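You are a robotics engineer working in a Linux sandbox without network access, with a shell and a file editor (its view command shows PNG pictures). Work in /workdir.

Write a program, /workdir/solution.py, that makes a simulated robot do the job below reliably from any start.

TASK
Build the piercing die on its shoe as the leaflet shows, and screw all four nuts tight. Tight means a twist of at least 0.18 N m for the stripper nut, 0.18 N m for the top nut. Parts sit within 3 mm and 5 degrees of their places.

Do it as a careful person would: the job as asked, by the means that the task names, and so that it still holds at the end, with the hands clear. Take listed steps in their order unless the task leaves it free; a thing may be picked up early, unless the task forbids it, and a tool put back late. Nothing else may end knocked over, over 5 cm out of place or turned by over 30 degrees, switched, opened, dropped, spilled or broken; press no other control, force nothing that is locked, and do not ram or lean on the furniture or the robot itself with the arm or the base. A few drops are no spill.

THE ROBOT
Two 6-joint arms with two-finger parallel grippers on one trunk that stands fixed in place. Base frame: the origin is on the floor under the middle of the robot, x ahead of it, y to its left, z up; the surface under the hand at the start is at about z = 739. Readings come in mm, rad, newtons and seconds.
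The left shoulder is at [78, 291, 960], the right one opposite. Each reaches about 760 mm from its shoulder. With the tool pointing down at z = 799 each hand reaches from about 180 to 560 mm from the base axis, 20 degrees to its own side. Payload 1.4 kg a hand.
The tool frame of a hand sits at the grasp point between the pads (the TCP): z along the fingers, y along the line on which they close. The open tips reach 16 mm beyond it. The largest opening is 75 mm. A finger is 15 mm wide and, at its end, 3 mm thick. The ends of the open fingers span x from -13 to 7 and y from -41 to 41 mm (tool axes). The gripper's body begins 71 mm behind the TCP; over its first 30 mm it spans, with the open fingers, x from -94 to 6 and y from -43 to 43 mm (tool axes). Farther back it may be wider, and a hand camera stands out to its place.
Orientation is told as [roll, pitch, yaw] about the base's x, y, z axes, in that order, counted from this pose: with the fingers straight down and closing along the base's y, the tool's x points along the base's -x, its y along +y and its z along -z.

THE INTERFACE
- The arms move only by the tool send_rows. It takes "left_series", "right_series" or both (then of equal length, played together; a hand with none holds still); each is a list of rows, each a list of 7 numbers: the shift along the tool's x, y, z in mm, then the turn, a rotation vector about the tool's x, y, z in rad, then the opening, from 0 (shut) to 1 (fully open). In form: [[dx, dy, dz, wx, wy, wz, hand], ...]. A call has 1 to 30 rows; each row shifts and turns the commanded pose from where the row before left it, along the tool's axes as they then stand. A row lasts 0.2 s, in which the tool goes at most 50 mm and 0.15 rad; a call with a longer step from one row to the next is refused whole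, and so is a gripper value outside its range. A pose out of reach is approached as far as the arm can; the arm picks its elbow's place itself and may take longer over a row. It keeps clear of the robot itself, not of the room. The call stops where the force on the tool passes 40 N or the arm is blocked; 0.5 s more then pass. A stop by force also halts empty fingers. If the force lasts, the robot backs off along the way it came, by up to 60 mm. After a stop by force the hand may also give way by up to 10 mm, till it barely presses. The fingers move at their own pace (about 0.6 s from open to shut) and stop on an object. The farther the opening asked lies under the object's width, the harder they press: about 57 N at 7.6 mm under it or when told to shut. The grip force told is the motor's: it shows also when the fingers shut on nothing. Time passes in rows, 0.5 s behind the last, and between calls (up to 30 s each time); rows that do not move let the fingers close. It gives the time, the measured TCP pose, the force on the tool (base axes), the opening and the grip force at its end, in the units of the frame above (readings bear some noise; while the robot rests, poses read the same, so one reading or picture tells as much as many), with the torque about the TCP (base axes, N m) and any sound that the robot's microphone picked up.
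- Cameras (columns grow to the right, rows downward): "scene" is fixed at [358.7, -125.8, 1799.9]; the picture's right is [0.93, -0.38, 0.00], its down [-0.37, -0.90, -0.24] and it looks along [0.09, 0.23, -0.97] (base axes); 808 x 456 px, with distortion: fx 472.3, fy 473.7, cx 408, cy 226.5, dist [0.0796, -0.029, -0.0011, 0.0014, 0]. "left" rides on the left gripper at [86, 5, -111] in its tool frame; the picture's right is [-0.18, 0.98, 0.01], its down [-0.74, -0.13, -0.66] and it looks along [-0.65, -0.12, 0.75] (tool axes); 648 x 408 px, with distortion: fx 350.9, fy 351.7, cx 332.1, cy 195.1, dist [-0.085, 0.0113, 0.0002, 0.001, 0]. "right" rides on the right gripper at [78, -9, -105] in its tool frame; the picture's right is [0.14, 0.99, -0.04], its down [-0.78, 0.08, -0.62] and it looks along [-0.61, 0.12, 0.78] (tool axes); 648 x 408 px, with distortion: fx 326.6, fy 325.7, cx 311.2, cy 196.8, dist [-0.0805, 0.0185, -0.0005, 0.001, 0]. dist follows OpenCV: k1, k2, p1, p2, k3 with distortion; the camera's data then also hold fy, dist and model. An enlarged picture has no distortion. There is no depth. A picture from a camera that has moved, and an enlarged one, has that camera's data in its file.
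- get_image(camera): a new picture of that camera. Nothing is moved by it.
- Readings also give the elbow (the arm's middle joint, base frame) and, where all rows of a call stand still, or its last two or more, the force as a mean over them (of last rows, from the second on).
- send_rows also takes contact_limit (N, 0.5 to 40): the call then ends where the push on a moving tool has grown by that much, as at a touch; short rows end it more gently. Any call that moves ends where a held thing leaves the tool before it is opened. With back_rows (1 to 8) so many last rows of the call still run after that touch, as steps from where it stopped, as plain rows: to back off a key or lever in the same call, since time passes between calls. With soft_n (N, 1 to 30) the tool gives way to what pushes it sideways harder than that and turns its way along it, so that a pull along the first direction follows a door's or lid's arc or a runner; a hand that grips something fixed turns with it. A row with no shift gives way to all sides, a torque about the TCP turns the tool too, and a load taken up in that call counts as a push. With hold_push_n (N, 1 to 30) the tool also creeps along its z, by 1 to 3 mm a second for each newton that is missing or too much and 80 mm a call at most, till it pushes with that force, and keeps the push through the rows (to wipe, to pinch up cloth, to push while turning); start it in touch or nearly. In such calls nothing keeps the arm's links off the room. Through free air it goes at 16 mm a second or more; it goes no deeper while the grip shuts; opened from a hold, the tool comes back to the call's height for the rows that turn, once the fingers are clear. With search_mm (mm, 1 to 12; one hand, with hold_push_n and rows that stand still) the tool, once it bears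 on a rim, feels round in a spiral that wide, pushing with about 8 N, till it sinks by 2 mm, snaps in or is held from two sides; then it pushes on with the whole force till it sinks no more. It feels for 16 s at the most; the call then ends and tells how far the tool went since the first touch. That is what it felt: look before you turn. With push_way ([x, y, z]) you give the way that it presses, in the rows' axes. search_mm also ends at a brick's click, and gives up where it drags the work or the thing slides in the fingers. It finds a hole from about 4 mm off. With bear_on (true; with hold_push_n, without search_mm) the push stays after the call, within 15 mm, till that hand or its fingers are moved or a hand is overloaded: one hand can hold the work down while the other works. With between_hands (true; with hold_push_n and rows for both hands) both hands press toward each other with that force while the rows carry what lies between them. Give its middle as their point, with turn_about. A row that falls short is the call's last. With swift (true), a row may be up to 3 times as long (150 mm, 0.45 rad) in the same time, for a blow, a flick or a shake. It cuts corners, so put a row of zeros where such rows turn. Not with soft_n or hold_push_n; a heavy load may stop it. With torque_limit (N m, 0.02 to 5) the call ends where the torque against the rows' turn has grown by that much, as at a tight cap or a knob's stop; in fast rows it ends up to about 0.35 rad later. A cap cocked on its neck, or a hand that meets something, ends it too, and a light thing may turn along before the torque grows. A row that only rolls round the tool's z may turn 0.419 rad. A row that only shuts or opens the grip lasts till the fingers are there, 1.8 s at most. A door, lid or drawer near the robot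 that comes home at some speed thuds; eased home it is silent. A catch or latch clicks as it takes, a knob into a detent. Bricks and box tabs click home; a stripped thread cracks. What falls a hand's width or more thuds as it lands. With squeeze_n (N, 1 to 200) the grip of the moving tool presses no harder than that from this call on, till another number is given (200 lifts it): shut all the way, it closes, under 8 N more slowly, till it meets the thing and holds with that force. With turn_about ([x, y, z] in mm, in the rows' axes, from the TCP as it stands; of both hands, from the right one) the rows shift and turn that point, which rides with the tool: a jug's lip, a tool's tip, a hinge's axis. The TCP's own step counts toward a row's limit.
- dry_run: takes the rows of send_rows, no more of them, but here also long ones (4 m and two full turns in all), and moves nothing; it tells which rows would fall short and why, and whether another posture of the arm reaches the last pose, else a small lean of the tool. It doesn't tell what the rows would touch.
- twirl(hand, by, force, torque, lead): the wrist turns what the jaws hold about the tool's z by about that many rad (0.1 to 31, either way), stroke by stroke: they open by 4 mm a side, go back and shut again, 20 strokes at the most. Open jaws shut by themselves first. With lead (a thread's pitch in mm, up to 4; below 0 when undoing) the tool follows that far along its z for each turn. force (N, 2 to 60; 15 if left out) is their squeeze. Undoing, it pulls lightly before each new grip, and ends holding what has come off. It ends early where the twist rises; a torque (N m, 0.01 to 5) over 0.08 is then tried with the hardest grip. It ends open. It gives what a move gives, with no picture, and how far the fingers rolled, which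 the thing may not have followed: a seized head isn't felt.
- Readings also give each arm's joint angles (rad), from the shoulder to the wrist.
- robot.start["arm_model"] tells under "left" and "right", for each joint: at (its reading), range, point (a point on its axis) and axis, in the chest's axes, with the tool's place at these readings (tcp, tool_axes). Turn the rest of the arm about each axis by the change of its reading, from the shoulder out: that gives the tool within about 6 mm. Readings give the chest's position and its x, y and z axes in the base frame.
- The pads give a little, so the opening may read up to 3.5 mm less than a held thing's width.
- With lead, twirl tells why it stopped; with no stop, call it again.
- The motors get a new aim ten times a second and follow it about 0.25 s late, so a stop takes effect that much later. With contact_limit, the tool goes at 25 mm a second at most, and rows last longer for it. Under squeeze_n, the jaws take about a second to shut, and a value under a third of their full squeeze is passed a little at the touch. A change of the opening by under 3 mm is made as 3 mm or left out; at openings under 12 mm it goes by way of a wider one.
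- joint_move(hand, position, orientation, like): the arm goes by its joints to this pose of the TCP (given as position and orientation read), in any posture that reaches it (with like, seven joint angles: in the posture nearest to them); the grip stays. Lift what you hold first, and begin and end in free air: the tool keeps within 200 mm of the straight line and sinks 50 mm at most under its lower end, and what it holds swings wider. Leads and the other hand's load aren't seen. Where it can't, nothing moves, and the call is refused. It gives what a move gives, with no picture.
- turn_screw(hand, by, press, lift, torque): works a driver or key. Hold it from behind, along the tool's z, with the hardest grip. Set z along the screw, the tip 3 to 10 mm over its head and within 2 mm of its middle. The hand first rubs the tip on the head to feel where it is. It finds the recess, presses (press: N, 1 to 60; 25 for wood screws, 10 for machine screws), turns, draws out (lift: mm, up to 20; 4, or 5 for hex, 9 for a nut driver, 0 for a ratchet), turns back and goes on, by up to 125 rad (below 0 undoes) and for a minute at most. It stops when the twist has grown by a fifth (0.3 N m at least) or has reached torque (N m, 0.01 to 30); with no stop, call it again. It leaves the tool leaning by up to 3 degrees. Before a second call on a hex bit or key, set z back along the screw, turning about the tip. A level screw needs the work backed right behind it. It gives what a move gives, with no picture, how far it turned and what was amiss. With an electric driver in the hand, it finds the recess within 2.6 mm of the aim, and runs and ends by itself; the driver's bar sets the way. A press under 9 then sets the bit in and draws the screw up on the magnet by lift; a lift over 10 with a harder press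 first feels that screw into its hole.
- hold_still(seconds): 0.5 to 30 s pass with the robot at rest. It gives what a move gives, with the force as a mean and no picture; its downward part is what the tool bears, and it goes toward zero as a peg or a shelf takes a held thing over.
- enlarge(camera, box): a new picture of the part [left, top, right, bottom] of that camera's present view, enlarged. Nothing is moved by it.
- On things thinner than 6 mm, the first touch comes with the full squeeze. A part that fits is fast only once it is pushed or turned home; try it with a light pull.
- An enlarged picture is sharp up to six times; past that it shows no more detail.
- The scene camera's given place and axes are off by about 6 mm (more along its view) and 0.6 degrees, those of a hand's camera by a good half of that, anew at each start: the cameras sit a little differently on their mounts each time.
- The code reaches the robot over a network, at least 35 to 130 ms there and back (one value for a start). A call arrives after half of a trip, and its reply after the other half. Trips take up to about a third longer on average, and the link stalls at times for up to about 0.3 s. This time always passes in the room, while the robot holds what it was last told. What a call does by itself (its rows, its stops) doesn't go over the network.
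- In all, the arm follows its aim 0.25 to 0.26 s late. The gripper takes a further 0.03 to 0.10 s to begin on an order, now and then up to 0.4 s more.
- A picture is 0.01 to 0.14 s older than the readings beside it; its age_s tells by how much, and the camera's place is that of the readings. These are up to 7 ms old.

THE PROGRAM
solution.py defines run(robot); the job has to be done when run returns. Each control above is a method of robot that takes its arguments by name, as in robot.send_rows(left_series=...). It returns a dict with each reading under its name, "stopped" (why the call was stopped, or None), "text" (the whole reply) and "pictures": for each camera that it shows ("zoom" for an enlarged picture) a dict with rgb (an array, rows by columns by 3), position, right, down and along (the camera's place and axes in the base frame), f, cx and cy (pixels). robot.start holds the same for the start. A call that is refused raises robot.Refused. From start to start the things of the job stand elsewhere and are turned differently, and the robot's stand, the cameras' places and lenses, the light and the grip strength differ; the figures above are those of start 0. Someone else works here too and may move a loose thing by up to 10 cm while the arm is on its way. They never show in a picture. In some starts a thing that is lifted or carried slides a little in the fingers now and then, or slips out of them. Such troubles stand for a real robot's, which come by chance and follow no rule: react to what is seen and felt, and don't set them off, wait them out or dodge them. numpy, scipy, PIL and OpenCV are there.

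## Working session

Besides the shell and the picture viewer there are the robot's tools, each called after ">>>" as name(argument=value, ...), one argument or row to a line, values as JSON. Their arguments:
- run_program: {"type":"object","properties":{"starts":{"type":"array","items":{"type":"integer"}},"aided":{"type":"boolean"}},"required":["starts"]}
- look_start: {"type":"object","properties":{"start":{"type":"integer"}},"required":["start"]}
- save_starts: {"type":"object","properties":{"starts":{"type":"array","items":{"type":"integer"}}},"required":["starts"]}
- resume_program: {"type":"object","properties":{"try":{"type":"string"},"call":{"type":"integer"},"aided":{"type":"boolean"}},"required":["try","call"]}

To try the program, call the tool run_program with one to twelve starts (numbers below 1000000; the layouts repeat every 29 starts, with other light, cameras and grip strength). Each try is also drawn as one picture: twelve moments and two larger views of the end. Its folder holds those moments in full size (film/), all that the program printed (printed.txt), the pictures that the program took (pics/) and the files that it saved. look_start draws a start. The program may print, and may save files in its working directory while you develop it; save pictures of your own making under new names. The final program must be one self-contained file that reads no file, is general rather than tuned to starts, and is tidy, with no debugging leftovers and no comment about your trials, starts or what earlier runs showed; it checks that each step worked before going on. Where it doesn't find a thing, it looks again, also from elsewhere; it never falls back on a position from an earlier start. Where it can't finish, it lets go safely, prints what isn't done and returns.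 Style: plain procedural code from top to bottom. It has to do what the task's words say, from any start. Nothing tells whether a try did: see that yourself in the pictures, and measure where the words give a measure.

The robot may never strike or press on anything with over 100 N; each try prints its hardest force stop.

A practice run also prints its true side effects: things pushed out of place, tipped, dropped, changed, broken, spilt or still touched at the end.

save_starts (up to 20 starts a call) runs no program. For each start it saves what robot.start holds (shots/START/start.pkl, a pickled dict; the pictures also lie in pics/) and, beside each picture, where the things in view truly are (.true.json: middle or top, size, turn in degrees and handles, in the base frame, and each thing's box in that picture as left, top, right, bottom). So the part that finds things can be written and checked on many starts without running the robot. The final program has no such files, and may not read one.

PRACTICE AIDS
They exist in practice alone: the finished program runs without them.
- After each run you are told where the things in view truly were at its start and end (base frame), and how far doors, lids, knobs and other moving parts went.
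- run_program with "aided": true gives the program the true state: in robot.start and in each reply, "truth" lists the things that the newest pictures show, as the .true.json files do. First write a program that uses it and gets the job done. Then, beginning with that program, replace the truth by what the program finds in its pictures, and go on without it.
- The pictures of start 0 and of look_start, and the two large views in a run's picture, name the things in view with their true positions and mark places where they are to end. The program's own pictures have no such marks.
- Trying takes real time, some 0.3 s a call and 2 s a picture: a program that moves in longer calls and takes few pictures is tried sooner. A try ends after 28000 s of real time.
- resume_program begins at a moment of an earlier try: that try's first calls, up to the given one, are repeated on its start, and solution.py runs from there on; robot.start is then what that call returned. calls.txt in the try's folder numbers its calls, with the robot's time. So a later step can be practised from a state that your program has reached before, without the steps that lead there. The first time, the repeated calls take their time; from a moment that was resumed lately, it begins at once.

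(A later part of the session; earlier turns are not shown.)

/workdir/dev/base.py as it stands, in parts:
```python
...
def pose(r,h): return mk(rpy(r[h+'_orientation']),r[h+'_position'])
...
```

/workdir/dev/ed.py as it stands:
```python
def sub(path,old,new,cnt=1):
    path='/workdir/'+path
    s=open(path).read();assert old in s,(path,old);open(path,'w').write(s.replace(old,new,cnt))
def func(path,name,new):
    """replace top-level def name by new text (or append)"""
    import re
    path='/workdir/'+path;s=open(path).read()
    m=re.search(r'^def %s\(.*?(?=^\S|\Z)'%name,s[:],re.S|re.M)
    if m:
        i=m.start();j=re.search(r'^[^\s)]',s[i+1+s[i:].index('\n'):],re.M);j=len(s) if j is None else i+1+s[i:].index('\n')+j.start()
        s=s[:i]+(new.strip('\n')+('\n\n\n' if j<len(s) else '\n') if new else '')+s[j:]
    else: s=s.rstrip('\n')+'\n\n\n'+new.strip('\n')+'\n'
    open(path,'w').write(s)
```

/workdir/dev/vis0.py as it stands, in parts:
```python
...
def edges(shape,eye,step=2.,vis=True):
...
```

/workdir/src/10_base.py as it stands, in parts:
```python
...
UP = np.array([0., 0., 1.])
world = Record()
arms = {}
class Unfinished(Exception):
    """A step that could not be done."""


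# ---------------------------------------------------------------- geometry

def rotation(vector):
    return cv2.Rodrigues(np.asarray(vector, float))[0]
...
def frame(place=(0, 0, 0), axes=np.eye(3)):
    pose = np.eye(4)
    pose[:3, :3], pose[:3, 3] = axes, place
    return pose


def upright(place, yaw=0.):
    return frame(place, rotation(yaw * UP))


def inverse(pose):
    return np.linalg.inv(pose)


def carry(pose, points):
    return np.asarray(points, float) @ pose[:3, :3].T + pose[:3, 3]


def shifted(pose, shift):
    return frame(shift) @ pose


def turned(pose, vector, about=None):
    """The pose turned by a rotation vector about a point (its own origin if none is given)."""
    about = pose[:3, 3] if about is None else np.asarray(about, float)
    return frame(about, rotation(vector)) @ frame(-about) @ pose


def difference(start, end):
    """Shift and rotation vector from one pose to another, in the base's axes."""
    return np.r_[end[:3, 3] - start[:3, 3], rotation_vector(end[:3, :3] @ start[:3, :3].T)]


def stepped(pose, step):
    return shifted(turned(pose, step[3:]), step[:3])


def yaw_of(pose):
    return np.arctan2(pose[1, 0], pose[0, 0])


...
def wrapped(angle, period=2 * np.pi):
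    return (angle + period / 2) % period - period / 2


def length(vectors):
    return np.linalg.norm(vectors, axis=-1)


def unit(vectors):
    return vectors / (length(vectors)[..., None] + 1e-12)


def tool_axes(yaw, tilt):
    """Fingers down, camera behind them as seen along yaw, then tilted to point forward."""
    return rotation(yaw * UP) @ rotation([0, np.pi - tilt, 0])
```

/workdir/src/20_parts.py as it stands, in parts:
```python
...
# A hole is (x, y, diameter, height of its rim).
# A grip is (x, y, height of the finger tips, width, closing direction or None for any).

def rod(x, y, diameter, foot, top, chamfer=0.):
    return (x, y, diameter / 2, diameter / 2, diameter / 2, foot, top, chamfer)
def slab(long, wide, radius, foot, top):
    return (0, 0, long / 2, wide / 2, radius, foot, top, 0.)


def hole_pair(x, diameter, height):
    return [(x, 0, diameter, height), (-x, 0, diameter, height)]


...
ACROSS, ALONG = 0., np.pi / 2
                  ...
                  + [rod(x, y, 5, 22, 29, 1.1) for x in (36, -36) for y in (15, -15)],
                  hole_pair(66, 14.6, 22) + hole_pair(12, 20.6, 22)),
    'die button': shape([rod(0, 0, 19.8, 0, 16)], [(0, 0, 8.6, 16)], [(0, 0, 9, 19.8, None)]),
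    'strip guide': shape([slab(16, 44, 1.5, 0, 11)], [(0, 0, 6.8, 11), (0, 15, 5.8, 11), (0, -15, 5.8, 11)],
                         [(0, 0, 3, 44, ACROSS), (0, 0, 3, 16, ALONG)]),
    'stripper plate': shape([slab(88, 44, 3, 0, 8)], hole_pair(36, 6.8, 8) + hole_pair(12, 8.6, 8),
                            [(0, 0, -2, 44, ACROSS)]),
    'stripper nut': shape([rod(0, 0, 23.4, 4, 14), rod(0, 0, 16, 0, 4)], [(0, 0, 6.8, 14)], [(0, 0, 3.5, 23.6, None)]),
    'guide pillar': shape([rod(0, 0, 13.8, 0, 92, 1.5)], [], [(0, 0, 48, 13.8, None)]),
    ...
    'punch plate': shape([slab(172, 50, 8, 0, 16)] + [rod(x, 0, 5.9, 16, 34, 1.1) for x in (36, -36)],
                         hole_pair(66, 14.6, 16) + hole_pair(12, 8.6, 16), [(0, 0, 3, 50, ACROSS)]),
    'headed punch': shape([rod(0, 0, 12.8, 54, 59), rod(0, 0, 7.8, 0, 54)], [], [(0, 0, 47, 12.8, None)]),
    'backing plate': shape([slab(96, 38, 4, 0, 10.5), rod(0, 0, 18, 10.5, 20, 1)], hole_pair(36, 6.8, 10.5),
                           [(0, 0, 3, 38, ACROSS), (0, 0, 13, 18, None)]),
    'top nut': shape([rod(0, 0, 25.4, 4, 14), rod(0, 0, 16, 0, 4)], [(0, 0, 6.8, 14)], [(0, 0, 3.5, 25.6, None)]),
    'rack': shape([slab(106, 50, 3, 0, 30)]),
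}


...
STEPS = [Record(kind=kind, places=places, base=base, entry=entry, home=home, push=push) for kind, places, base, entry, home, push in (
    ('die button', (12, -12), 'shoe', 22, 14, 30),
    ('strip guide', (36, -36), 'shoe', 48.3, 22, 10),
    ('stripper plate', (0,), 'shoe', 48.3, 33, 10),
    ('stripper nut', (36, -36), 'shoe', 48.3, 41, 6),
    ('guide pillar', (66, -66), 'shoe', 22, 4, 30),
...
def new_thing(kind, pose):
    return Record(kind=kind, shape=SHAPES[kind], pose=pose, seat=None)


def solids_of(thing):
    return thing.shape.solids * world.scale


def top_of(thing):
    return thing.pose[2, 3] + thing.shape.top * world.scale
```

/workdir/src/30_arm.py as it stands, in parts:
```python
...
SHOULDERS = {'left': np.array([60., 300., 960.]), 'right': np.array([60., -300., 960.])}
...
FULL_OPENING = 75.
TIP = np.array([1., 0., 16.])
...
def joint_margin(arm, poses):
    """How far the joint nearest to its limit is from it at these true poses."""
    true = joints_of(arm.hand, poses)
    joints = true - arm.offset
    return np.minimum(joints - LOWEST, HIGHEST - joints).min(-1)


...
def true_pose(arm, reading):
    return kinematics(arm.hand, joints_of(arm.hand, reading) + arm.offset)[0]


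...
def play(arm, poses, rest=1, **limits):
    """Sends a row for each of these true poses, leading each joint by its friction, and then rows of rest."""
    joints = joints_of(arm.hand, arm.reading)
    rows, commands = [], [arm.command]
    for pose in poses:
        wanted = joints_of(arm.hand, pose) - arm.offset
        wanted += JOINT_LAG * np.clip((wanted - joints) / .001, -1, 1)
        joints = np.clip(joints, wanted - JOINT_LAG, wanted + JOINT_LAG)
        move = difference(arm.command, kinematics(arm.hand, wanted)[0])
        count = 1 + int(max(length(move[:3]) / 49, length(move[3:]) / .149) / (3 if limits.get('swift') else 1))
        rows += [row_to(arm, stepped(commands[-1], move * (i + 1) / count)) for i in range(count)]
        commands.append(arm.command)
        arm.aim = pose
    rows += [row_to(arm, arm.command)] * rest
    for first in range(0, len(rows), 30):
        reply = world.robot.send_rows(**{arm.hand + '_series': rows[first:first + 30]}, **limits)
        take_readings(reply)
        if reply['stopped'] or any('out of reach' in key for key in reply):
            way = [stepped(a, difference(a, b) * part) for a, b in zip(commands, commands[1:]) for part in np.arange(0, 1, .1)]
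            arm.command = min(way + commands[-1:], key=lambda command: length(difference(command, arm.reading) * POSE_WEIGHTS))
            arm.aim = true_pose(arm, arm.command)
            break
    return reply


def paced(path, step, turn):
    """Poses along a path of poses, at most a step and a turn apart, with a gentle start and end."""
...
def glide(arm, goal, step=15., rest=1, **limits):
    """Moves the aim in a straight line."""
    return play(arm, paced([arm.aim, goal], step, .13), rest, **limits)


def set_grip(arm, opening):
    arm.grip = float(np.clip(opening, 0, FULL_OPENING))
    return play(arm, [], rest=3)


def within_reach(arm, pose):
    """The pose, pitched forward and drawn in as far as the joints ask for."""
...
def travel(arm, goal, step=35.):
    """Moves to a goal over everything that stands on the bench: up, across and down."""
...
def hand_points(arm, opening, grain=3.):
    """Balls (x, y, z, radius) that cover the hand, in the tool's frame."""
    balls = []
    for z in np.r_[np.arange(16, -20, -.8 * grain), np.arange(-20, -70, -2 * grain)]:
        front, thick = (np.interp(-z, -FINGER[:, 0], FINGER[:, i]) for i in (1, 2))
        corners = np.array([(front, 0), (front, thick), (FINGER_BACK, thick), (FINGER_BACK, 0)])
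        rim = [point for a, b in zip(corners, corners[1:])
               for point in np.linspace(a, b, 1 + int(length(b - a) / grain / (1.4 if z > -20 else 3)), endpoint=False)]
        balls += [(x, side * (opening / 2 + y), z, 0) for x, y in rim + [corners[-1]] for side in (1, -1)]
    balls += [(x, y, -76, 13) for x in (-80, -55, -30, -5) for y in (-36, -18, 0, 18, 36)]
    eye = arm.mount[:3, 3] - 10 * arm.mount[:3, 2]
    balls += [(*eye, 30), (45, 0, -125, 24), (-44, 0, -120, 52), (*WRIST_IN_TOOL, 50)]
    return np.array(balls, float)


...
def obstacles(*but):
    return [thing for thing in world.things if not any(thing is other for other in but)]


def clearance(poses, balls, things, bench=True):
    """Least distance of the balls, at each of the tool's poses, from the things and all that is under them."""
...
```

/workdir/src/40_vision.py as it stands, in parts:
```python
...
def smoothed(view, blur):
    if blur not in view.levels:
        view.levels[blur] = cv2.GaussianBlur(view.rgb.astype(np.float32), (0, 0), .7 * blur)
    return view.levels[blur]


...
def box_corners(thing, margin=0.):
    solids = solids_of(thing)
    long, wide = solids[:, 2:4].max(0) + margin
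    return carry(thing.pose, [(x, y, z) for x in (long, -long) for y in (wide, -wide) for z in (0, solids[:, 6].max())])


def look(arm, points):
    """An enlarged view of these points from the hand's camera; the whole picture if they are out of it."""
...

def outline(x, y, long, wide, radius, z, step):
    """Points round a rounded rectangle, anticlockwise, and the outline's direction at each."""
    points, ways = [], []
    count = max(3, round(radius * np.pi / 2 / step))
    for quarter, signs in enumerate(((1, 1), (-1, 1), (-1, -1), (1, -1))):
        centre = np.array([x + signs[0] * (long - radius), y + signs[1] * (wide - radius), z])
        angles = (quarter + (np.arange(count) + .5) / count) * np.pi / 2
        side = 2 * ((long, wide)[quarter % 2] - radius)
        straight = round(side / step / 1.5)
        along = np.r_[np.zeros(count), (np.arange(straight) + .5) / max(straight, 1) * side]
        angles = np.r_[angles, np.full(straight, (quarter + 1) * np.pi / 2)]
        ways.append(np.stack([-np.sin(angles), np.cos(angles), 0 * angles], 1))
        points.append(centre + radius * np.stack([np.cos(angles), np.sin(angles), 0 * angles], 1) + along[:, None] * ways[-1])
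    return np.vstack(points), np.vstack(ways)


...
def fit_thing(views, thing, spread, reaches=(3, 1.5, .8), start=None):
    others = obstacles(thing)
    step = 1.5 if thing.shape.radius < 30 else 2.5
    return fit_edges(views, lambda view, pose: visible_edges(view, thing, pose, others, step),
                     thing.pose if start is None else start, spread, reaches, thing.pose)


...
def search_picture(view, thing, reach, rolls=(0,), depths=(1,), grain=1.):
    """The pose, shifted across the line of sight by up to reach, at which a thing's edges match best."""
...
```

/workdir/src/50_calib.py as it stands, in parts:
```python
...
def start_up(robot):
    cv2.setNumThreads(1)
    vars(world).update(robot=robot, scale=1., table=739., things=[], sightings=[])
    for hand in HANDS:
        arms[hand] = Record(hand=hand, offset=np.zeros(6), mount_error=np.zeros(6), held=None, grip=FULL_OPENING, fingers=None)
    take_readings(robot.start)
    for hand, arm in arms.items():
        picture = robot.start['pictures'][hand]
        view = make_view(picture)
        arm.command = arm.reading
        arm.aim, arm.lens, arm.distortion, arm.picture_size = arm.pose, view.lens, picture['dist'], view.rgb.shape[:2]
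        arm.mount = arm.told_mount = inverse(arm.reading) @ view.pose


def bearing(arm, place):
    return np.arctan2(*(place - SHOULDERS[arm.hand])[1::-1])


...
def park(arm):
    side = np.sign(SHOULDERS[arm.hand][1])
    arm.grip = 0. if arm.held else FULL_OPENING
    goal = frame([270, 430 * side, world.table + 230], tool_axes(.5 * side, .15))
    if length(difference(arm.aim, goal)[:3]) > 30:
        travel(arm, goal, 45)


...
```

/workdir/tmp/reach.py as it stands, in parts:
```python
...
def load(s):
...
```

View /workdir/tmp/a.png

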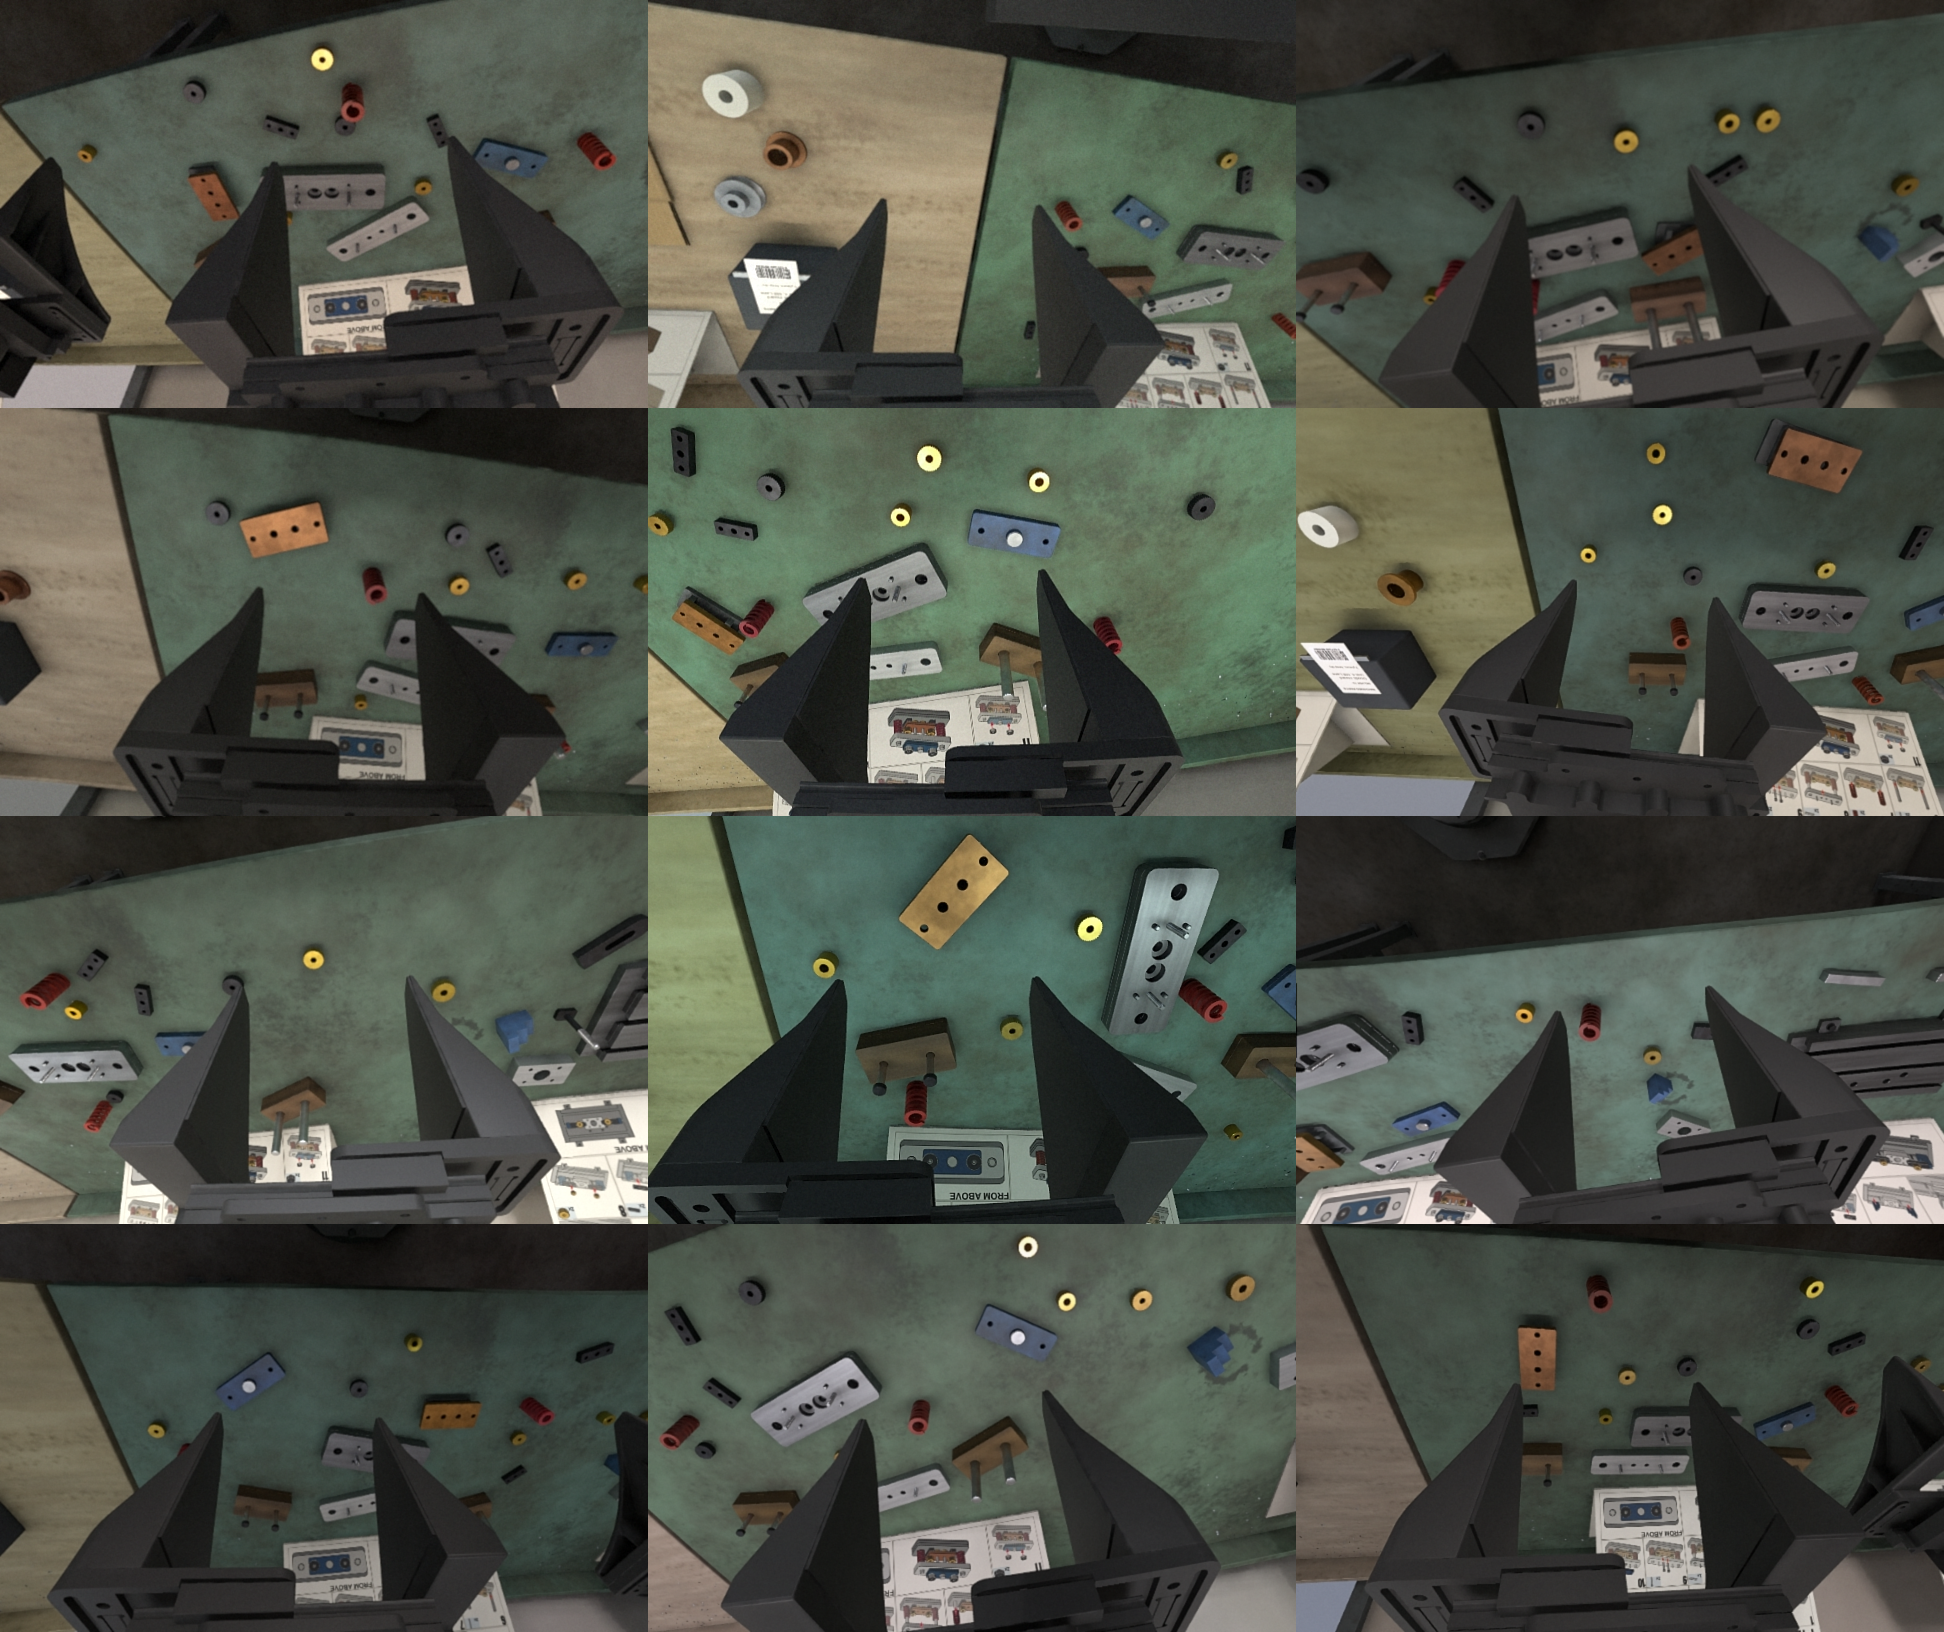

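```bash
cd /workdir && cat > tmp/e1.py <<'E'
exec(open('/workdir/dev/ed.py').read())
sub('src/10_base.py','''    """A step that could not be done."""
''','''    """A step that could not be done."""


class Missing(Exception):
    """A thing, given as the argument, is not where it should be."""
''')
P='src/20_parts.py'
func(P,'shape','''
def shape(solids, holes=(), grips=(), handles=()):
    circular = all(s[0] == s[1] == 0 and s[2] == s[3] == s[4] for s in solids)
    return Record(solids=np.array(solids, float), holes=list(holes), grips=list(grips), handles=list(handles), circular=circular,
                  top=max(s[6] for s in solids), radius=max(np.hypot(s[2] - s[4], s[3] - s[4]) + s[4] for s in solids))
''')
sub(P,"closing direction or None for any).\n","closing direction or None for any).\n# A handle is a grip that serves only to bring a part nearer.\n")
sub(P,"hole_pair(66, 14.6, 22) + hole_pair(12, 20.6, 22)),","hole_pair(66, 14.6, 22) + hole_pair(12, 20.6, 22), [], [(x, 0, 32, 5.9, None) for x in (36, -36)]),")
sub(P,"[(0, 0, 9, 19.8, None)]","[(0, 0, 10, 19.8, None)]")
sub(P,"[(0, 0, 3, 44, ACROSS), (0, 0, 3, 16, ALONG)]","[(0, 0, 3.5, 44, ACROSS), (0, 0, 3.5, 16, ALONG)]")
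sub(P,"[(0, 0, -2, 44, ACROSS)]","[(0, 0, -2, 44, ACROSS), (0, 0, 3, 44, ACROSS)]")
sub(P,"[(0, 0, 3.5, 23.6, None)]","[(0, 0, 4.5, 23.6, None)]")
sub(P,"[(0, 0, 3.5, 25.6, None)]","[(0, 0, 4.5, 25.6, None)]")
sub(P,"[(0, 0, 3, 50, ACROSS)]),","[(0, 0, 3.5, 50, ACROSS)],\n                         [(x, 0, 19.5, 5.9, None) for x in (36, -36)]),")
sub(P,"[(0, 0, 47, 12.8, None)]","[(0, 0, 52, 12.8, None)]")
sub(P,"[(0, 0, 3, 38, ACROSS), (0, 0, 13, 18, None)]","[(0, 0, 3.5, 38, ACROSS), (0, 0, 13.5, 18, None)]")
sub(P,"    'rack': shape([slab(106, 50, 3, 0, 30)]),\n","    'rack': shape([slab(106, 50, 3, 0, 30)]),\n    'stand': shape([slab(100, 56, 3, 0, 10)]),\n")
A='src/30_arm.py'
sub(A,'''            arm.aim = true_pose(arm, arm.command)
            break
    return reply''','''            arm.aim = true_pose(arm, arm.command)
            break
    if arm.held and arm.opening < .5 * arm.width:
        thing, arm.held = arm.held, None
        raise Missing(thing)
    return reply''')
func(A,'set_grip','''
def set_grip(arm, opening, rest=3, **limits):
    arm.grip = float(np.clip(opening, 0, FULL_OPENING))
    play(arm, [], rest, **limits)
''')
func(A,'paced','''
def gentle(count):
    """Shares of a way, row by row, with a gentle start and end."""
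    speeds = np.minimum(1, .4 * np.minimum(np.arange(count) + 1, count - np.arange(count)))
    return np.cumsum(speeds) / speeds.sum()


def paced(path, step, turn):
    """Poses along a path of poses, at most a step and a turn apart."""
    moves = np.array([difference(a, b) for a, b in zip(path, path[1:])])
    marks = np.r_[0, np.cumsum(np.maximum(length(moves[:, :3]) / step, length(moves[:, 3:]) / turn) + 1e-9)]
    places = np.interp(gentle(int(np.ceil(marks[-1] + min(marks[-1], 1.5)))) * marks[-1], marks, np.arange(len(path)))
    legs = np.minimum(places.astype(int), len(moves) - 1)
    return [stepped(path[leg], moves[leg] * (place - leg)) for leg, place in zip(legs, places)]
''')
sub(A,"    eye = arm.mount[:3, 3] - 10","    balls += [(-44, y, -112, 12) for y in (-90, -70, 70, 90)]\n    eye = arm.mount[:3, 3] - 10")
sub('src/50_calib.py',"held=None, grip=FULL_OPENING, fingers=None)","held=None, grip=FULL_OPENING, fingers=None, tare=0.)")
E
python3 tmp/e1.py
cat > src/60_plan.py <<'E'

# ---------------------------------------------------------- choosing grasps

TILTS = np.radians(np.arange(-10, 56, 5))
YAWS = np.radians(np.arange(0, 360, 10))
HALF_TURN = upright((0, 0, 0), np.pi)


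def grasp_frames(grip):
    """The tool's poses in a part's frame for one of its grips, by yaw and tilt."""
    x, y, height, _, closing = grip
    yaws = YAWS if closing is None else [closing, closing + np.pi]
    tilted = np.array([frame(axes=tool_axes(0, tilt)) @ frame(-TIP - [6 * np.sin(tilt), 0, 0]) for tilt in TILTS])
    return np.array([upright(np.array([x, y, height]) * world.scale, yaw) for yaw in yaws])[:, None] @ tilted


def pose_costs(arm, poses, opening, rise, things):
    """How awkward each pose is, and the same one higher by rise; infinite where it cannot be taken."""
    margin = np.minimum(joint_margin(arm, poses), joint_margin(arm, shifted(poses, rise * UP)))
    room, far_room = np.zeros(margin.shape), np.zeros(margin.shape)
    balls = hand_points(arm, opening)
    usable = (margin > .02) & (poses[..., 2, :3] @ TIP + poses[..., 2, 3] > world.table - .5)
    far_room[usable] = clearance(poses[usable], balls[balls[:, 3] > 0], things)
    room[far_room > 0] = clearance(shifted(poses[far_room > 0], 3 * UP), balls[balls[:, 3] == 0], things, bench=False)
    costs = 6 * np.exp(-margin / .08) + 10 * np.exp(-room / 2.5) + 6 * np.exp(-far_room / 6)
    return np.where(room > .5, costs, np.inf)


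def clockwise_room(costs):
    """How far the hand can turn clockwise from each yaw."""
    free = np.array([np.roll(costs < 9, count, 0) for count in range(len(YAWS))])
    return np.cumprod(free, 0)[1:].sum(0) * YAWS[1]


def lift_for(thing):
    """How far a part is drawn straight up when it is taken."""
    return 37 if thing.kind in ('guide pillar', 'headed punch') else 15


def best_grasp(thing, goal, rise, fetching=False):
    """The hand and grasp with which a thing is best taken to a goal and lowered onto it by rise, or None."""
    best = None
    form = thing.shape
    for rank, grip in enumerate(form.grips + form.handles * fetching):
        frames = grasp_frames(grip)
        width = grip[3] * world.scale
        opening = min(FULL_OPENING, width + 18)
        for arm in arms.values():
            taking = pose_costs(arm, thing.pose @ frames, opening, lift_for(thing), world.things) + 6 * (TILTS - .1) ** 2 + min(rank, 1)
            for end in [] if np.isinf(taking).all() else [goal] if form.circular else [goal, goal @ HALF_TURN]:
                giving = pose_costs(arm, end @ frames, width + 3, rise, obstacles(thing))
                if thing.kind.endswith('nut') and not fetching:
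                    sweep = clockwise_room(giving)
                    giving = np.where(sweep > 1, giving + 8 * np.exp(-sweep), np.inf)
                total = giving + (taking.min(0) if form.circular else taking)
                give, tilt = np.unravel_index(total.argmin(), total.shape)
                hold = frames[taking[:, tilt].argmin() if form.circular else give, tilt]
                if total.min() < (best.cost if best else np.inf):
                    best = Record(cost=total.min(), arm=arm, thing=thing, frame=hold, width=width, opening=opening,
                                  goal=end @ frames[give, tilt] @ inverse(hold))
    return best


def best_strokes(nut):
    """The hand, its pose from the nut's foot and the sweep with which a nut is best turned."""
    grip = nut.shape.grips[0]
    frames = grasp_frames(grip)
    plans = []
    for arm in arms.values():
        costs = pose_costs(arm, shifted(frames, nut.pose[:3, 3] - 6 * UP), grip[3] * world.scale + 9, 22, obstacles(nut))
        sweeps = clockwise_room(costs)
        worth = sweeps - 3 * (TILTS - .15) ** 2
        best = np.unravel_index(worth.argmax(), worth.shape)
        plans.append(Record(worth=worth[best], arm=arm, frame=frames[best], sweep=sweeps[best]))
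    return max(plans, key=lambda plan: plan.worth)


def free_spots(thing, poses):
    """Those of the poses on the bench at which a thing keeps clear of all others, and their room."""
    long, wide, radius = solids_of(thing)[0, 2:5]
    rim = np.vstack([outline(0, 0, long * part, wide * part, radius * part, 0, 8)[0] for part in (1, .5)])
    room = clearance(poses, np.c_[rim, np.zeros(len(rim))], obstacles(thing), bench=False)
    return poses[room > 8], room[room > 8]


def nearest_shoulder(places):
    return np.min([length((places - shoulder)[..., :2]) for shoulder in SHOULDERS.values()], 0)


def best_relay(thing, goal, rise):
    """A grasp that takes a thing to a free spot from which it can be taken to its goal, or None."""
    places = [(x, y, world.table) for x in range(280, 560, 20) for y in range(-340, 350, 20)
              if cv2.pointPolygonTest(world.bench, (x, y), True) > thing.shape.radius / 3 - 10]
    spots, room = free_spots(thing, np.array([upright(place, yaw) for place in places for yaw in YAWS[:1 if thing.shape.circular else 18:3]]))
    costs = length(spots[:, :2, 3] - [370, 0]) - 6 * room + 40 * abs(spots[:, 1, 0])
    start, best = thing.pose, None
    for _ in range(25):
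        if not np.isfinite(costs).any() or best and best.cost < 14:
            break
        spot = spots[costs.argmin()]
        costs[(length(spots[:, :2, 3] - spot[:2, 3]) < 50) & (spots[:, 0, 0] == spot[0, 0])] = np.inf
        first = best_grasp(thing, spot, 15, True)
        thing.pose = spot
        second = first and best_grasp(thing, goal, rise)
        thing.pose = start
        if second and (not best or first.cost + second.cost < best.cost):
            first.cost += second.cost
            best = first
    return best
E
cat > tmp/reach4.py <<'E'
exec(open('/workdir/tmp/reach.py').read().split("if __name")[0])
for s in range(20):
    load(s);k=world.scale;out=[];t0=time.time()
    world.bench=cv2.convexHull(np.array([t.pose[:2,3] for t in world.things],np.float32))
    tl=lambda g:'%s%d:%.0f'%(g.arm.hand[0],round(np.degrees(np.arcsin(-g.frame[2,0]))),g.cost)
    for st in STEPS:
        for x in sorted(st.places,key=lambda x:-carry(world.shoe.pose,[x,0,0])[0]):
            base=world.shoe.pose@frame([0,0,0 if st.base=='shoe' else 72*k]);goal=base@frame(np.array([x,0,st.home])*k)
            c=[t for t in world.things if t.kind==st.kind and t.seat is None]
            if not c: t=new_thing(st.kind,goal);t.seat=1;world.things.append(t);continue
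            sh=4*(st.kind=='headed punch');rise=(st.entry-st.home)*k+12-sh;gl=shifted(goal,sh*UP)
            G=[best_grasp(t,gl,rise) for t in c]
            i=int(np.argmin([g.cost if g else 1e9 for g in G]));g=G[i];t=c[i]
            o=st.kind.split()[0][:1]+st.kind.split()[1][:2]+'='+(tl(g) if g else 'NONE')
            if g and st.kind=='die button': o+='@%d'%round(np.degrees(wrapped(yaw_of(inverse(base)@g.goal@g.frame),np.pi)))
            if not g or g.cost>12: r=best_relay(t,gl,rise);o+='>R'+(tl(r) if r else 'NONE')
            if not g or g.cost>7 or st.kind=='die button': out.append(o)
            t.pose=goal;t.seat=1
    print(s,' '.join(out),'%.0fs'%(time.time()-t0))
E
python3 tmp/reach4.py
```

```text
0 dbu=l30:4@20 dbu=r30:4@-20 1s
1 dbu=l0:2@-30 dbu=r15:2@-20 sgu=r35:9 1s
2 dbu=r0:2@30 dbu=l20:3@30 ppl=NONE>Rr35:5 1s
3 dbu=l0:2@-30 dbu=r35:4@0 ppl=r40:10 1s
4 dbu=r0:2@40 dbu=r10:2@10 1s
5 dbu=l0:2@-40 dbu=l0:2@-10 spl=NONE>Rr10:3 ppl=NONE>Rl30:4 1s
6 dbu=r0:2@40 dbu=r10:2@10 1s
7 dbu=l0:2@0 dbu=r10:2@-20 1s
8 dbu=l0:2@-30 dbu=l0:2@0 ppl=NONE>Rl25:3 1s
9 dbu=r0:2@-50 dbu=l45:6@0 1s
10 dbu=r0:2@30 dbu=r0:2@10 1s
11 dbu=r0:2@20 dbu=r0:2@0 2s
12 dbu=l0:2@-50 dbu=l5:2@-20 ppl=NONE>Rr40:5 1s
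13 dbu=r0:2@10 dbu=l10:2@-20 1s
14 dbu=r0:2@30 dbu=l25:3@30 ppl=NONE>Rl40:5 1s
15 dbu=l0:2@-50 dbu=l0:2@-10 ppl=NONE>Rl25:3 1s
16 dbu=l0:2@-30 dbu=r25:3@-30 ppl=NONE>Rl30:4 1s
17 dbu=r30:4@-40 dbu=r30:4@-20 sgu=r45:7 ppl=NONE>Rr35:9 1s
18 dbu=r0:2@40 dbu=l5:2@-20 1s
19 dbu=l0:2@0 dbu=l0:2@0 1s
```

```bash
cd /workdir && cat > src/70_handle.py <<'E'

# --------------------------------------------------------- handling parts

def steer(arm, goal, tolerance=1.5, tries=3, step=15.):
    """Brings the tool itself, not only its aim, to a goal nearby."""
    for attempt in range(tries):
        miss = difference(arm.pose, goal)
        if length(miss[:3]) < tolerance and length(miss[3:]) < .012 * tolerance:
            break
        glide(arm, stepped(arm.aim, miss * (.7 if attempt else 1)), step)


def lower(arm, distance, step=4.):
    glide(arm, shifted(arm.aim, -distance * UP), step, rest=2)


def push_of(arm):
    return arm.force[2] - arm.tare


def ease(arm, force):
    """Takes back the push on the work till it is at most that."""
    for _ in range(4):
        if push_of(arm) > force:
            lower(arm, -max(2, (push_of(arm) - force + 2) / 1.5))


def rise_over(arm, thing):
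    """Draws the fingers straight up till they are clear of a thing."""
    rise = top_of(thing) + 20 - carry(arm.pose, TIP)[2]
    glide(arm, within_reach(arm, shifted(arm.aim, max(rise, 10) * UP)))


def let_go(arm):
    thing = arm.held
    ease(arm, 5)
    arm.held = None
    set_grip(arm, arm.width + 7)
    rise_over(arm, thing)


def measure(arm, thing, spread, reach=8.):
    """Looks for a thing near its expected pose and fits its edges."""
    view = look(arm, box_corners(thing, reach + 2))
    if thing.kind == 'die spring':
        view = red_outline(view, thing)
    start = search_picture(view, thing, reach, grain=.5 if thing.shape.radius < 30 else .8)
    return fit_thing([view], thing, spread, start=start)


def level(pose):
    return upright(pose[:3, 3], yaw_of(pose))


def locate(arm, thing, reach=8.):
    """Measures a thing that stands on the bench or on the die; tells whether it was seen."""
    found = measure(arm, thing, [reach, reach, 3, 1e-4, 1e-4, 1e-4 if thing.shape.circular else .1], reach)
    if found.share > .35:
        thing.pose = level(found.pose)
    return found.share > .35


def pick(grasp):
    arm, thing = grasp.arm, grasp.thing
    park(other_arm(arm))
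    over = top_of(thing) - carry(thing.pose @ grasp.frame, TIP)[2]
    arm.grip = grasp.opening
    travel(arm, within_reach(arm, shifted(thing.pose @ grasp.frame, (over + 30) * UP)))
    for reach, height in ((22, over + 5), (5, 0)):
        if not locate(arm, thing, reach):
            raise Missing(thing)
        steer(arm, within_reach(arm, shifted(thing.pose @ grasp.frame, height * UP)), 2.5)
    locate(arm, thing, 5)
    steer(arm, thing.pose @ grasp.frame, 1.4, 5)
    hold = inverse(arm.pose) @ thing.pose
    set_grip(arm, 0, squeeze_n=200)
    if not -5 < arm.opening - grasp.width < 2 or arm.opening < .5 * grasp.width:
        set_grip(arm, grasp.opening)
        rise_over(arm, thing)
        raise Missing(thing)
    arm.held, arm.hold, arm.width = thing, between_pads(hold, grasp), grasp.width
    glide(arm, shifted(arm.aim, lift_for(thing) * UP), 8, rest=2)
    arm.tare = arm.force[2]
    check_hold(arm, True)


def between_pads(hold, grasp):
    """A part's pose in the tool's frame once the pads have closed on it and lined it up."""
    point = carry(grasp.frame, TIP)
    normal = hold[:3, :3] @ grasp.frame[:3, 1]
    hold = turned(hold, np.cross(normal, [0, 1, 0]), carry(hold, point))
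    return shifted(hold, [0, -carry(hold, point)[1], 0])


def check_hold(arm, fresh=False):
    """Looks at the held part and takes note where it has moved in the fingers."""
    thing = arm.held
    found = measure(arm, thing, [.7, .7, .7, .01, .01, 1e-4 if thing.shape.circular else .01], 4)
    eye = (arm.pose @ arm.mount)[:3, 3]
    ends = carry(inverse(thing.pose), box_corners(thing))
    before, after = (carry(pose, ends) - eye for pose in (thing.pose, found.pose))
    if fresh or length(np.cross(after, unit(before))).max() > .7:
        arm.hold, thing.pose = inverse(arm.pose) @ found.pose, found.pose


def set_down(arm, goal):
    """Stands the held part on the bench."""
    travel(arm, shifted(goal @ inverse(arm.hold), 14 * UP))
    lower(arm, 3)
    arm.tare = arm.force[2]
    for _ in range(8):
        if push_of(arm) < 5:
            lower(arm, 4)
    check_hold(arm)
    arm.held.pose = level(arm.held.pose)
    let_go(arm)


def fitted(kind=None):
    return [thing for thing in world.things if thing.seat is not None and kind in (None, thing.kind)]


def sight_die(arm, base, reach=7.):
    """Measures the part that the next one goes on, and with it all that is built so far."""
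    base.pose = level(base.pose)
    found = measure(arm, base, [reach, reach, 3, .006, .006, .004 * reach], reach)
    seen = found.share > .4 and found.count > 30
    shoe = (found.pose if seen else base.pose) @ inverse(base.seat)
    for thing in fitted():
        thing.pose = shoe @ thing.seat
    return seen


def approach(arm, base, entry):
    """Carries the held part over its place, by way of a stop at the side if it hides the die."""
    goal = lambda: shifted(level(base.pose) @ entry @ inverse(arm.hold), 18 * UP)
    aside = 0.
    if arm.held.shape.radius > 60:
        aside = 60 * np.sign(goal()[:3, 1] @ (SHOULDERS[arm.hand] - goal()[:3, 3]))
    travel(arm, within_reach(arm, goal() @ frame([0, aside, 0])))
    check_hold(arm)
    if not sight_die(arm, base, 18):
        raise Missing(world.shoe)
    if aside:
        steer(arm, goal() @ frame([0, .6 * aside, 0]), tries=1)
        sight_die(arm, base)


def peck(arm, line, top, bottom, sway):
    """Lifts the part to a height on a line and sets it down along it, taking up the arm's slack from one side."""
    side = sway * np.cross(UP, unit((line[:3, 3] - SHOULDERS[arm.hand]) * [1, 1, 0]))
    lifted = shifted(arm.aim, max(0, line[2, 3] + top - 2 - arm.aim[2, 3]) * UP)
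    path = [arm.aim, lifted, shifted(line, top * UP + side), shifted(line, (top - 4) * UP), shifted(line, bottom * UP)]
    play(arm, paced(path, 6, .1), 2)


def miss_of(arm, base, seat):
    """The move that would take the held part to its seat, by sight."""
    sight_die(arm, base)
    check_hold(arm)
    return difference(arm.held.pose, base.pose @ seat)


def push_home(arm, base, seat, push):
    """Slides the held part down to its seat, no harder than it takes; gives what it still misses."""
    for force in sorted({min(push, limit) for limit in (8, 16, 24, 30)}):
        for _ in range(14):
            if push_of(arm) > force:
                break
            lack = difference(base.pose @ seat, arm.held.pose)[2]
            lower(arm, np.clip(max(lack + 2, (force + 2 - push_of(arm)) / 1.8), 2, 3 + (32 - push_of(arm)) / 4))
        if force > 20:
            ease(arm, 15)
        miss = miss_of(arm, base, seat)
        if -miss[2] < HOME:
            break
    return miss


def insert(arm, base, seat, entry, push):
    """Sets the held part on its place again and again, corrected by sight, and slides it down wherever it sinks in."""
    thing = arm.held
    approach(arm, base, seat @ frame(entry * UP))
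    line = stepped(base.pose @ seat @ inverse(arm.hold), difference(arm.pose, arm.aim))
    peck(arm, line, entry + 16, entry + 7, 3)
    arm.tare = arm.force[2]
    miss = miss_of(arm, base, seat)
    line = shifted(line, (miss[2] + entry + 7) * UP)
    caught, depth = entry, min(push, 10) / 2
    for attempt in range(60):
        gain = max(.4, 1 / (1 + attempt / 2), 1 - 2.5 / (length(miss[:2]) + .1))
        turn = gain * miss[3:] * [.5, .5, 0 if thing.shape.circular else 1]
        line = shifted(turned(line, turn, carry(line, arm.hold[:3, 3])), gain * miss[:3] * [1, 1, 0])
        inside = caught < entry - 6
        wobble = inside * .012 * (attempt % 3) * np.array([np.cos(2.4 * attempt), np.sin(2.4 * attempt), 0])
        pivot = carry(line, arm.hold[:3, 3]) + (entry - caught) * UP
        peck(arm, turned(line, wobble, pivot), caught + (5 if inside else 8), caught - depth, 0 if inside else 3)
        miss = miss_of(arm, base, seat)
        log('  peck', attempt, caught, depth, deg(-miss).round(1), (arm.force - arm.tare * UP).round(0))
        if thing.kind.endswith('nut'):
            if length(miss[:2]) < 1.2 and push_of(arm) > 3:
                return
        elif -miss[2] < caught - 2.5 and length(miss[:2]) < 2.5:
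            miss = push_home(arm, base, seat, push)
            if -miss[2] < HOME:
                return
            caught = -miss[2] if -miss[2] < entry - 6 else entry
            continue
        sight = thing.pose[:3, 3] - (arm.pose @ arm.mount)[:3, 3]
        miss[:3] -= np.clip(miss[2] + caught - .3, -1, 1) * sight / sight[2]
        depth += np.clip((min(push, 10) - push_of(arm)) / 3, -2, 2)
    raise Unfinished('the %s does not go onto its place' % thing.kind)


# -------------------------------------------------------------------- nuts

PITCH = 1.
TIGHT = .3


def swing(arm, nut, angle, sink=0., pace=.2):
    """Turns the hand about a nut's axis."""
    axis = nut.pose[:3, 3] + (arm.aim - arm.pose)[:3, 3]
    parts = gentle(3 + int(abs(angle) / pace))
    play(arm, [shifted(turned(arm.aim, part * angle * UP, axis), -part * sink * UP) for part in parts], 1, swift=True)


def start_nut(arm, base, seat, entry):
    """Sets the held nut on its stud and turns it till it holds against a light pull."""
    nut = arm.held
    for _ in range(6):
        insert(arm, base, seat, entry, 6)
        angles = np.arange(.1, 2.6, .1)
        poses = np.array([turned(arm.pose, -angle * UP, nut.pose[:3, 3]) for angle in angles])
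        sweep = max(.8, .1 * np.cumprod(np.isfinite(pose_costs(arm, poses, arm.width, 0, obstacles(nut)))).sum() - .1)
        swing(arm, nut, -sweep, pace=.12)
        lower(arm, -3 - max(0, push_of(arm)) / 1.5)
        miss = miss_of(arm, base, seat)
        log('  pull', sweep, deg(-miss).round(1), push_of(arm), arm.torque)
        if -miss[2] < entry + .5 and length(miss[:2]) < 2.5:
            lower(arm, 3)
            return
    raise Unfinished('the %s does not take its thread' % nut.kind)


def stroke(arm, nut, sweep, squeeze, pace):
    """Grips a nut, turns it clockwise and lets go; gives the twist at the end."""
    set_grip(arm, 0, 1, squeeze_n=squeeze)
    if abs(arm.opening - arm.width + 1) > 4:
        set_grip(arm, arm.width + 10)
        rise_over(arm, nut)
        raise Missing(nut)
    swing(arm, nut, -sweep, PITCH * sweep / (2 * np.pi), pace)
    twist = arm.torque[2]
    log('  stroke', deg(difference(arm.aim, arm.pose)).round(1), arm.force, arm.torque, arm.opening)
    set_grip(arm, arm.width + 10, 1)
    return twist


def screw_down(nut, base, home):
    """Runs a started nut down to its seat with a light grip and tightens it with a hard one."""
    plan = best_strokes(nut)
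    arm = plan.arm
    park(other_arm(arm))
    arm.width = nut.shape.grips[0][3] * world.scale
    arm.grip = arm.width + 10
    start = lambda: shifted(plan.frame, nut.pose[:3, 3])
    travel(arm, within_reach(arm, shifted(start(), 25 * UP)))
    if not sight_die(arm, base, 18):
        raise Missing(world.shoe)
    steer(arm, shifted(start(), 15 * UP), 2)
    for _ in range(int(75 / plan.sweep)):
        sight_die(arm, base)
        steer(arm, start(), 2.2)
        if stroke(arm, nut, plan.sweep, 30, .2) > .16:
            nut.seat[2, 3] = home
            swing(arm, nut, .7)
            sight_die(arm, base)
            steer(arm, turned(start(), (.7 - plan.sweep) * UP, nut.pose[:3, 3]), 2)
            if stroke(arm, nut, .55, 60, .08) > TIGHT:
                rise_over(arm, nut)
                return arm
            swing(arm, nut, plan.sweep - .15, pace=.25)
        else:
            nut.seat[2, 3] = max(home, nut.seat[2, 3] - PITCH * plan.sweep / (2 * np.pi))
            swing(arm, nut, plan.sweep, pace=.25)
    rise_over(arm, nut)
    raise Unfinished('the %s does not come tight' % nut.kind)
E
cat > src/80_job.py <<'E'

# ----------------------------------------------------------------- the job

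def loose(kind):
    return [thing for thing in world.things if thing.kind == kind and thing.seat is None]


def choose_grasp(kind, goal, rise):
    """The best grasp on a loose part of a kind; a part that lies awkwardly is first brought nearer."""
    for _ in range(3):
        grasps = [grasp for grasp in (best_grasp(thing, goal, rise) for thing in loose(kind)) if grasp]
        best = min(grasps, key=lambda grasp: grasp.cost, default=None)
        if best and best.cost < 9:
            break
        relays = [grasp for grasp in (best_relay(thing, goal, rise) for thing in loose(kind)) if grasp]
        relay = min(relays, key=lambda grasp: grasp.cost, default=None)
        if not relay or best and best.cost < relay.cost + 3:
            break
        pick(relay)
        set_down(relay.arm, relay.goal)
    if not best:
        raise Unfinished('no %s can be reached' % kind)
    return best


def fit_part(step, place):
    base = fitted(step.base)[0]
    home = frame(np.array([place, 0, step.home]) * world.scale)
    short = 4.5 * (step.kind == 'headed punch')
    entry = (step.entry - step.home) * world.scale - short
    grasp = choose_grasp(step.kind, shifted(level(base.pose) @ home, short * UP), entry + 14)
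    arm, thing = grasp.arm, grasp.thing
    seat = inverse(level(base.pose)) @ grasp.goal
    pick(grasp)
    if step.kind.endswith('nut'):
        start_nut(arm, base, seat, entry)
        let_go(arm)
        thing.seat = base.seat @ shifted(seat, (entry - 1.5) * UP)
        thing.pose = world.shoe.pose @ thing.seat
        arm = screw_down(thing, base, (base.seat @ home)[2, 3])
    else:
        insert(arm, base, seat, entry, step.push)
        let_go(arm)
        thing.seat = base.seat @ shifted(seat, -short * UP)
    return arm, thing
E
cat > tmp/e2.py <<'E'
exec(open('/workdir/dev/ed.py').read())
sub('src/70_handle.py',"handling parts\n\n","handling parts\n\nHOME = 1.7\n\n\n")
sub('src/50_calib.py',"def bearing(","def other_arm(arm):\n    return arms[HANDS[arm.hand == 'left']]\n\n\ndef bearing(")
sub('src/40_vision.py',"def outline(",'''def red_outline(view, spring):
    """The view with only the redness left and the gaps between a spring's coils closed."""
    red, green, blue = smoothed(view, 2).transpose(2, 0, 1)
    redness = np.clip((red - np.maximum(green, blue) - 1.5 * np.maximum(green - blue, 0)) / (red + green + blue + 20) - .04, 0, .12)
    gap = 2 * int(2.2 * view.lens[0, 0] / length(spring.pose[:3, 3] - view.pose[:3, 3])) + 1
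    closed = cv2.morphologyEx((1600 * redness).astype(np.uint8), cv2.MORPH_CLOSE, cv2.getStructuringElement(cv2.MORPH_ELLIPSE, (gap, gap)))
    return Record(**{**vars(view), 'rgb': np.dstack([closed] * 3), 'levels': {}})


def outline(''')
E
python3 tmp/e2.py; grep -l "die spring" runs/*/log.txt; ls runs/006_start4 runs/006_start4/pics | head -30
```

```text
runs/006_start4:
calls.txt
d.pkl
film
film.png
pics
printed.txt
solution.py

runs/006_start4/pics:
000_left.json
000_left.png
000_right.json
000_right.png
000_scene.json
000_scene.png
005_left.json
005_left.png
008_left.json
008_left.png
010_left.json
010_left.png
011_zoom.json
011_zoom.png
012_zoom.json
012_zoom.png
014_left.json
014_left.png
015_zoom.json
015_zoom.png
```

```bash
cd /workdir && cat > tmp/spr.py <<'E'
import cv2,glob,numpy as np
ims=[]
for f in sorted(glob.glob('runs/006*/pics/*zoom.png')):
    im=cv2.imread(f);h,w=im.shape[:2];c=im[h//3:2*h//3,w//3:2*w//3].astype(float)
    if ((c[...,2]>1.8*c[...,1])&(c[...,2]>1.6*c[...,0])&(c[...,1]<1.4*c[...,0]+3)).mean()>.3:
        b,g,r=cv2.GaussianBlur(im.astype(np.float32),(0,0),1.4).transpose(2,0,1)
        red=np.clip((r-np.maximum(g,b)-1.5*np.maximum(g-b,0))/(r+g+b+20)-.04,0,.12)
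        cl=cv2.morphologyEx((1600*red).astype(np.uint8),cv2.MORPH_CLOSE,cv2.getStructuringElement(2,(25,25)))
        o=np.hstack([im,np.dstack([cl]*3)]);s=min(640/o.shape[1],300/o.shape[0]);o=cv2.resize(o,None,fx=s,fy=s)[:300,:640]
        ims.append(np.pad(o,((0,300-o.shape[0]),(0,640-o.shape[1]),(0,0))));print(f,im.shape)
ims=ims[:9]
while len(ims)%3: ims.append(ims[0]*0)
cv2.imwrite('tmp/a.png',np.vstack([np.hstack(ims[i:i+3]) for i in range(0,len(ims),3)]))
E
python3 tmp/spr.py | wc -l
```

```text
2
```

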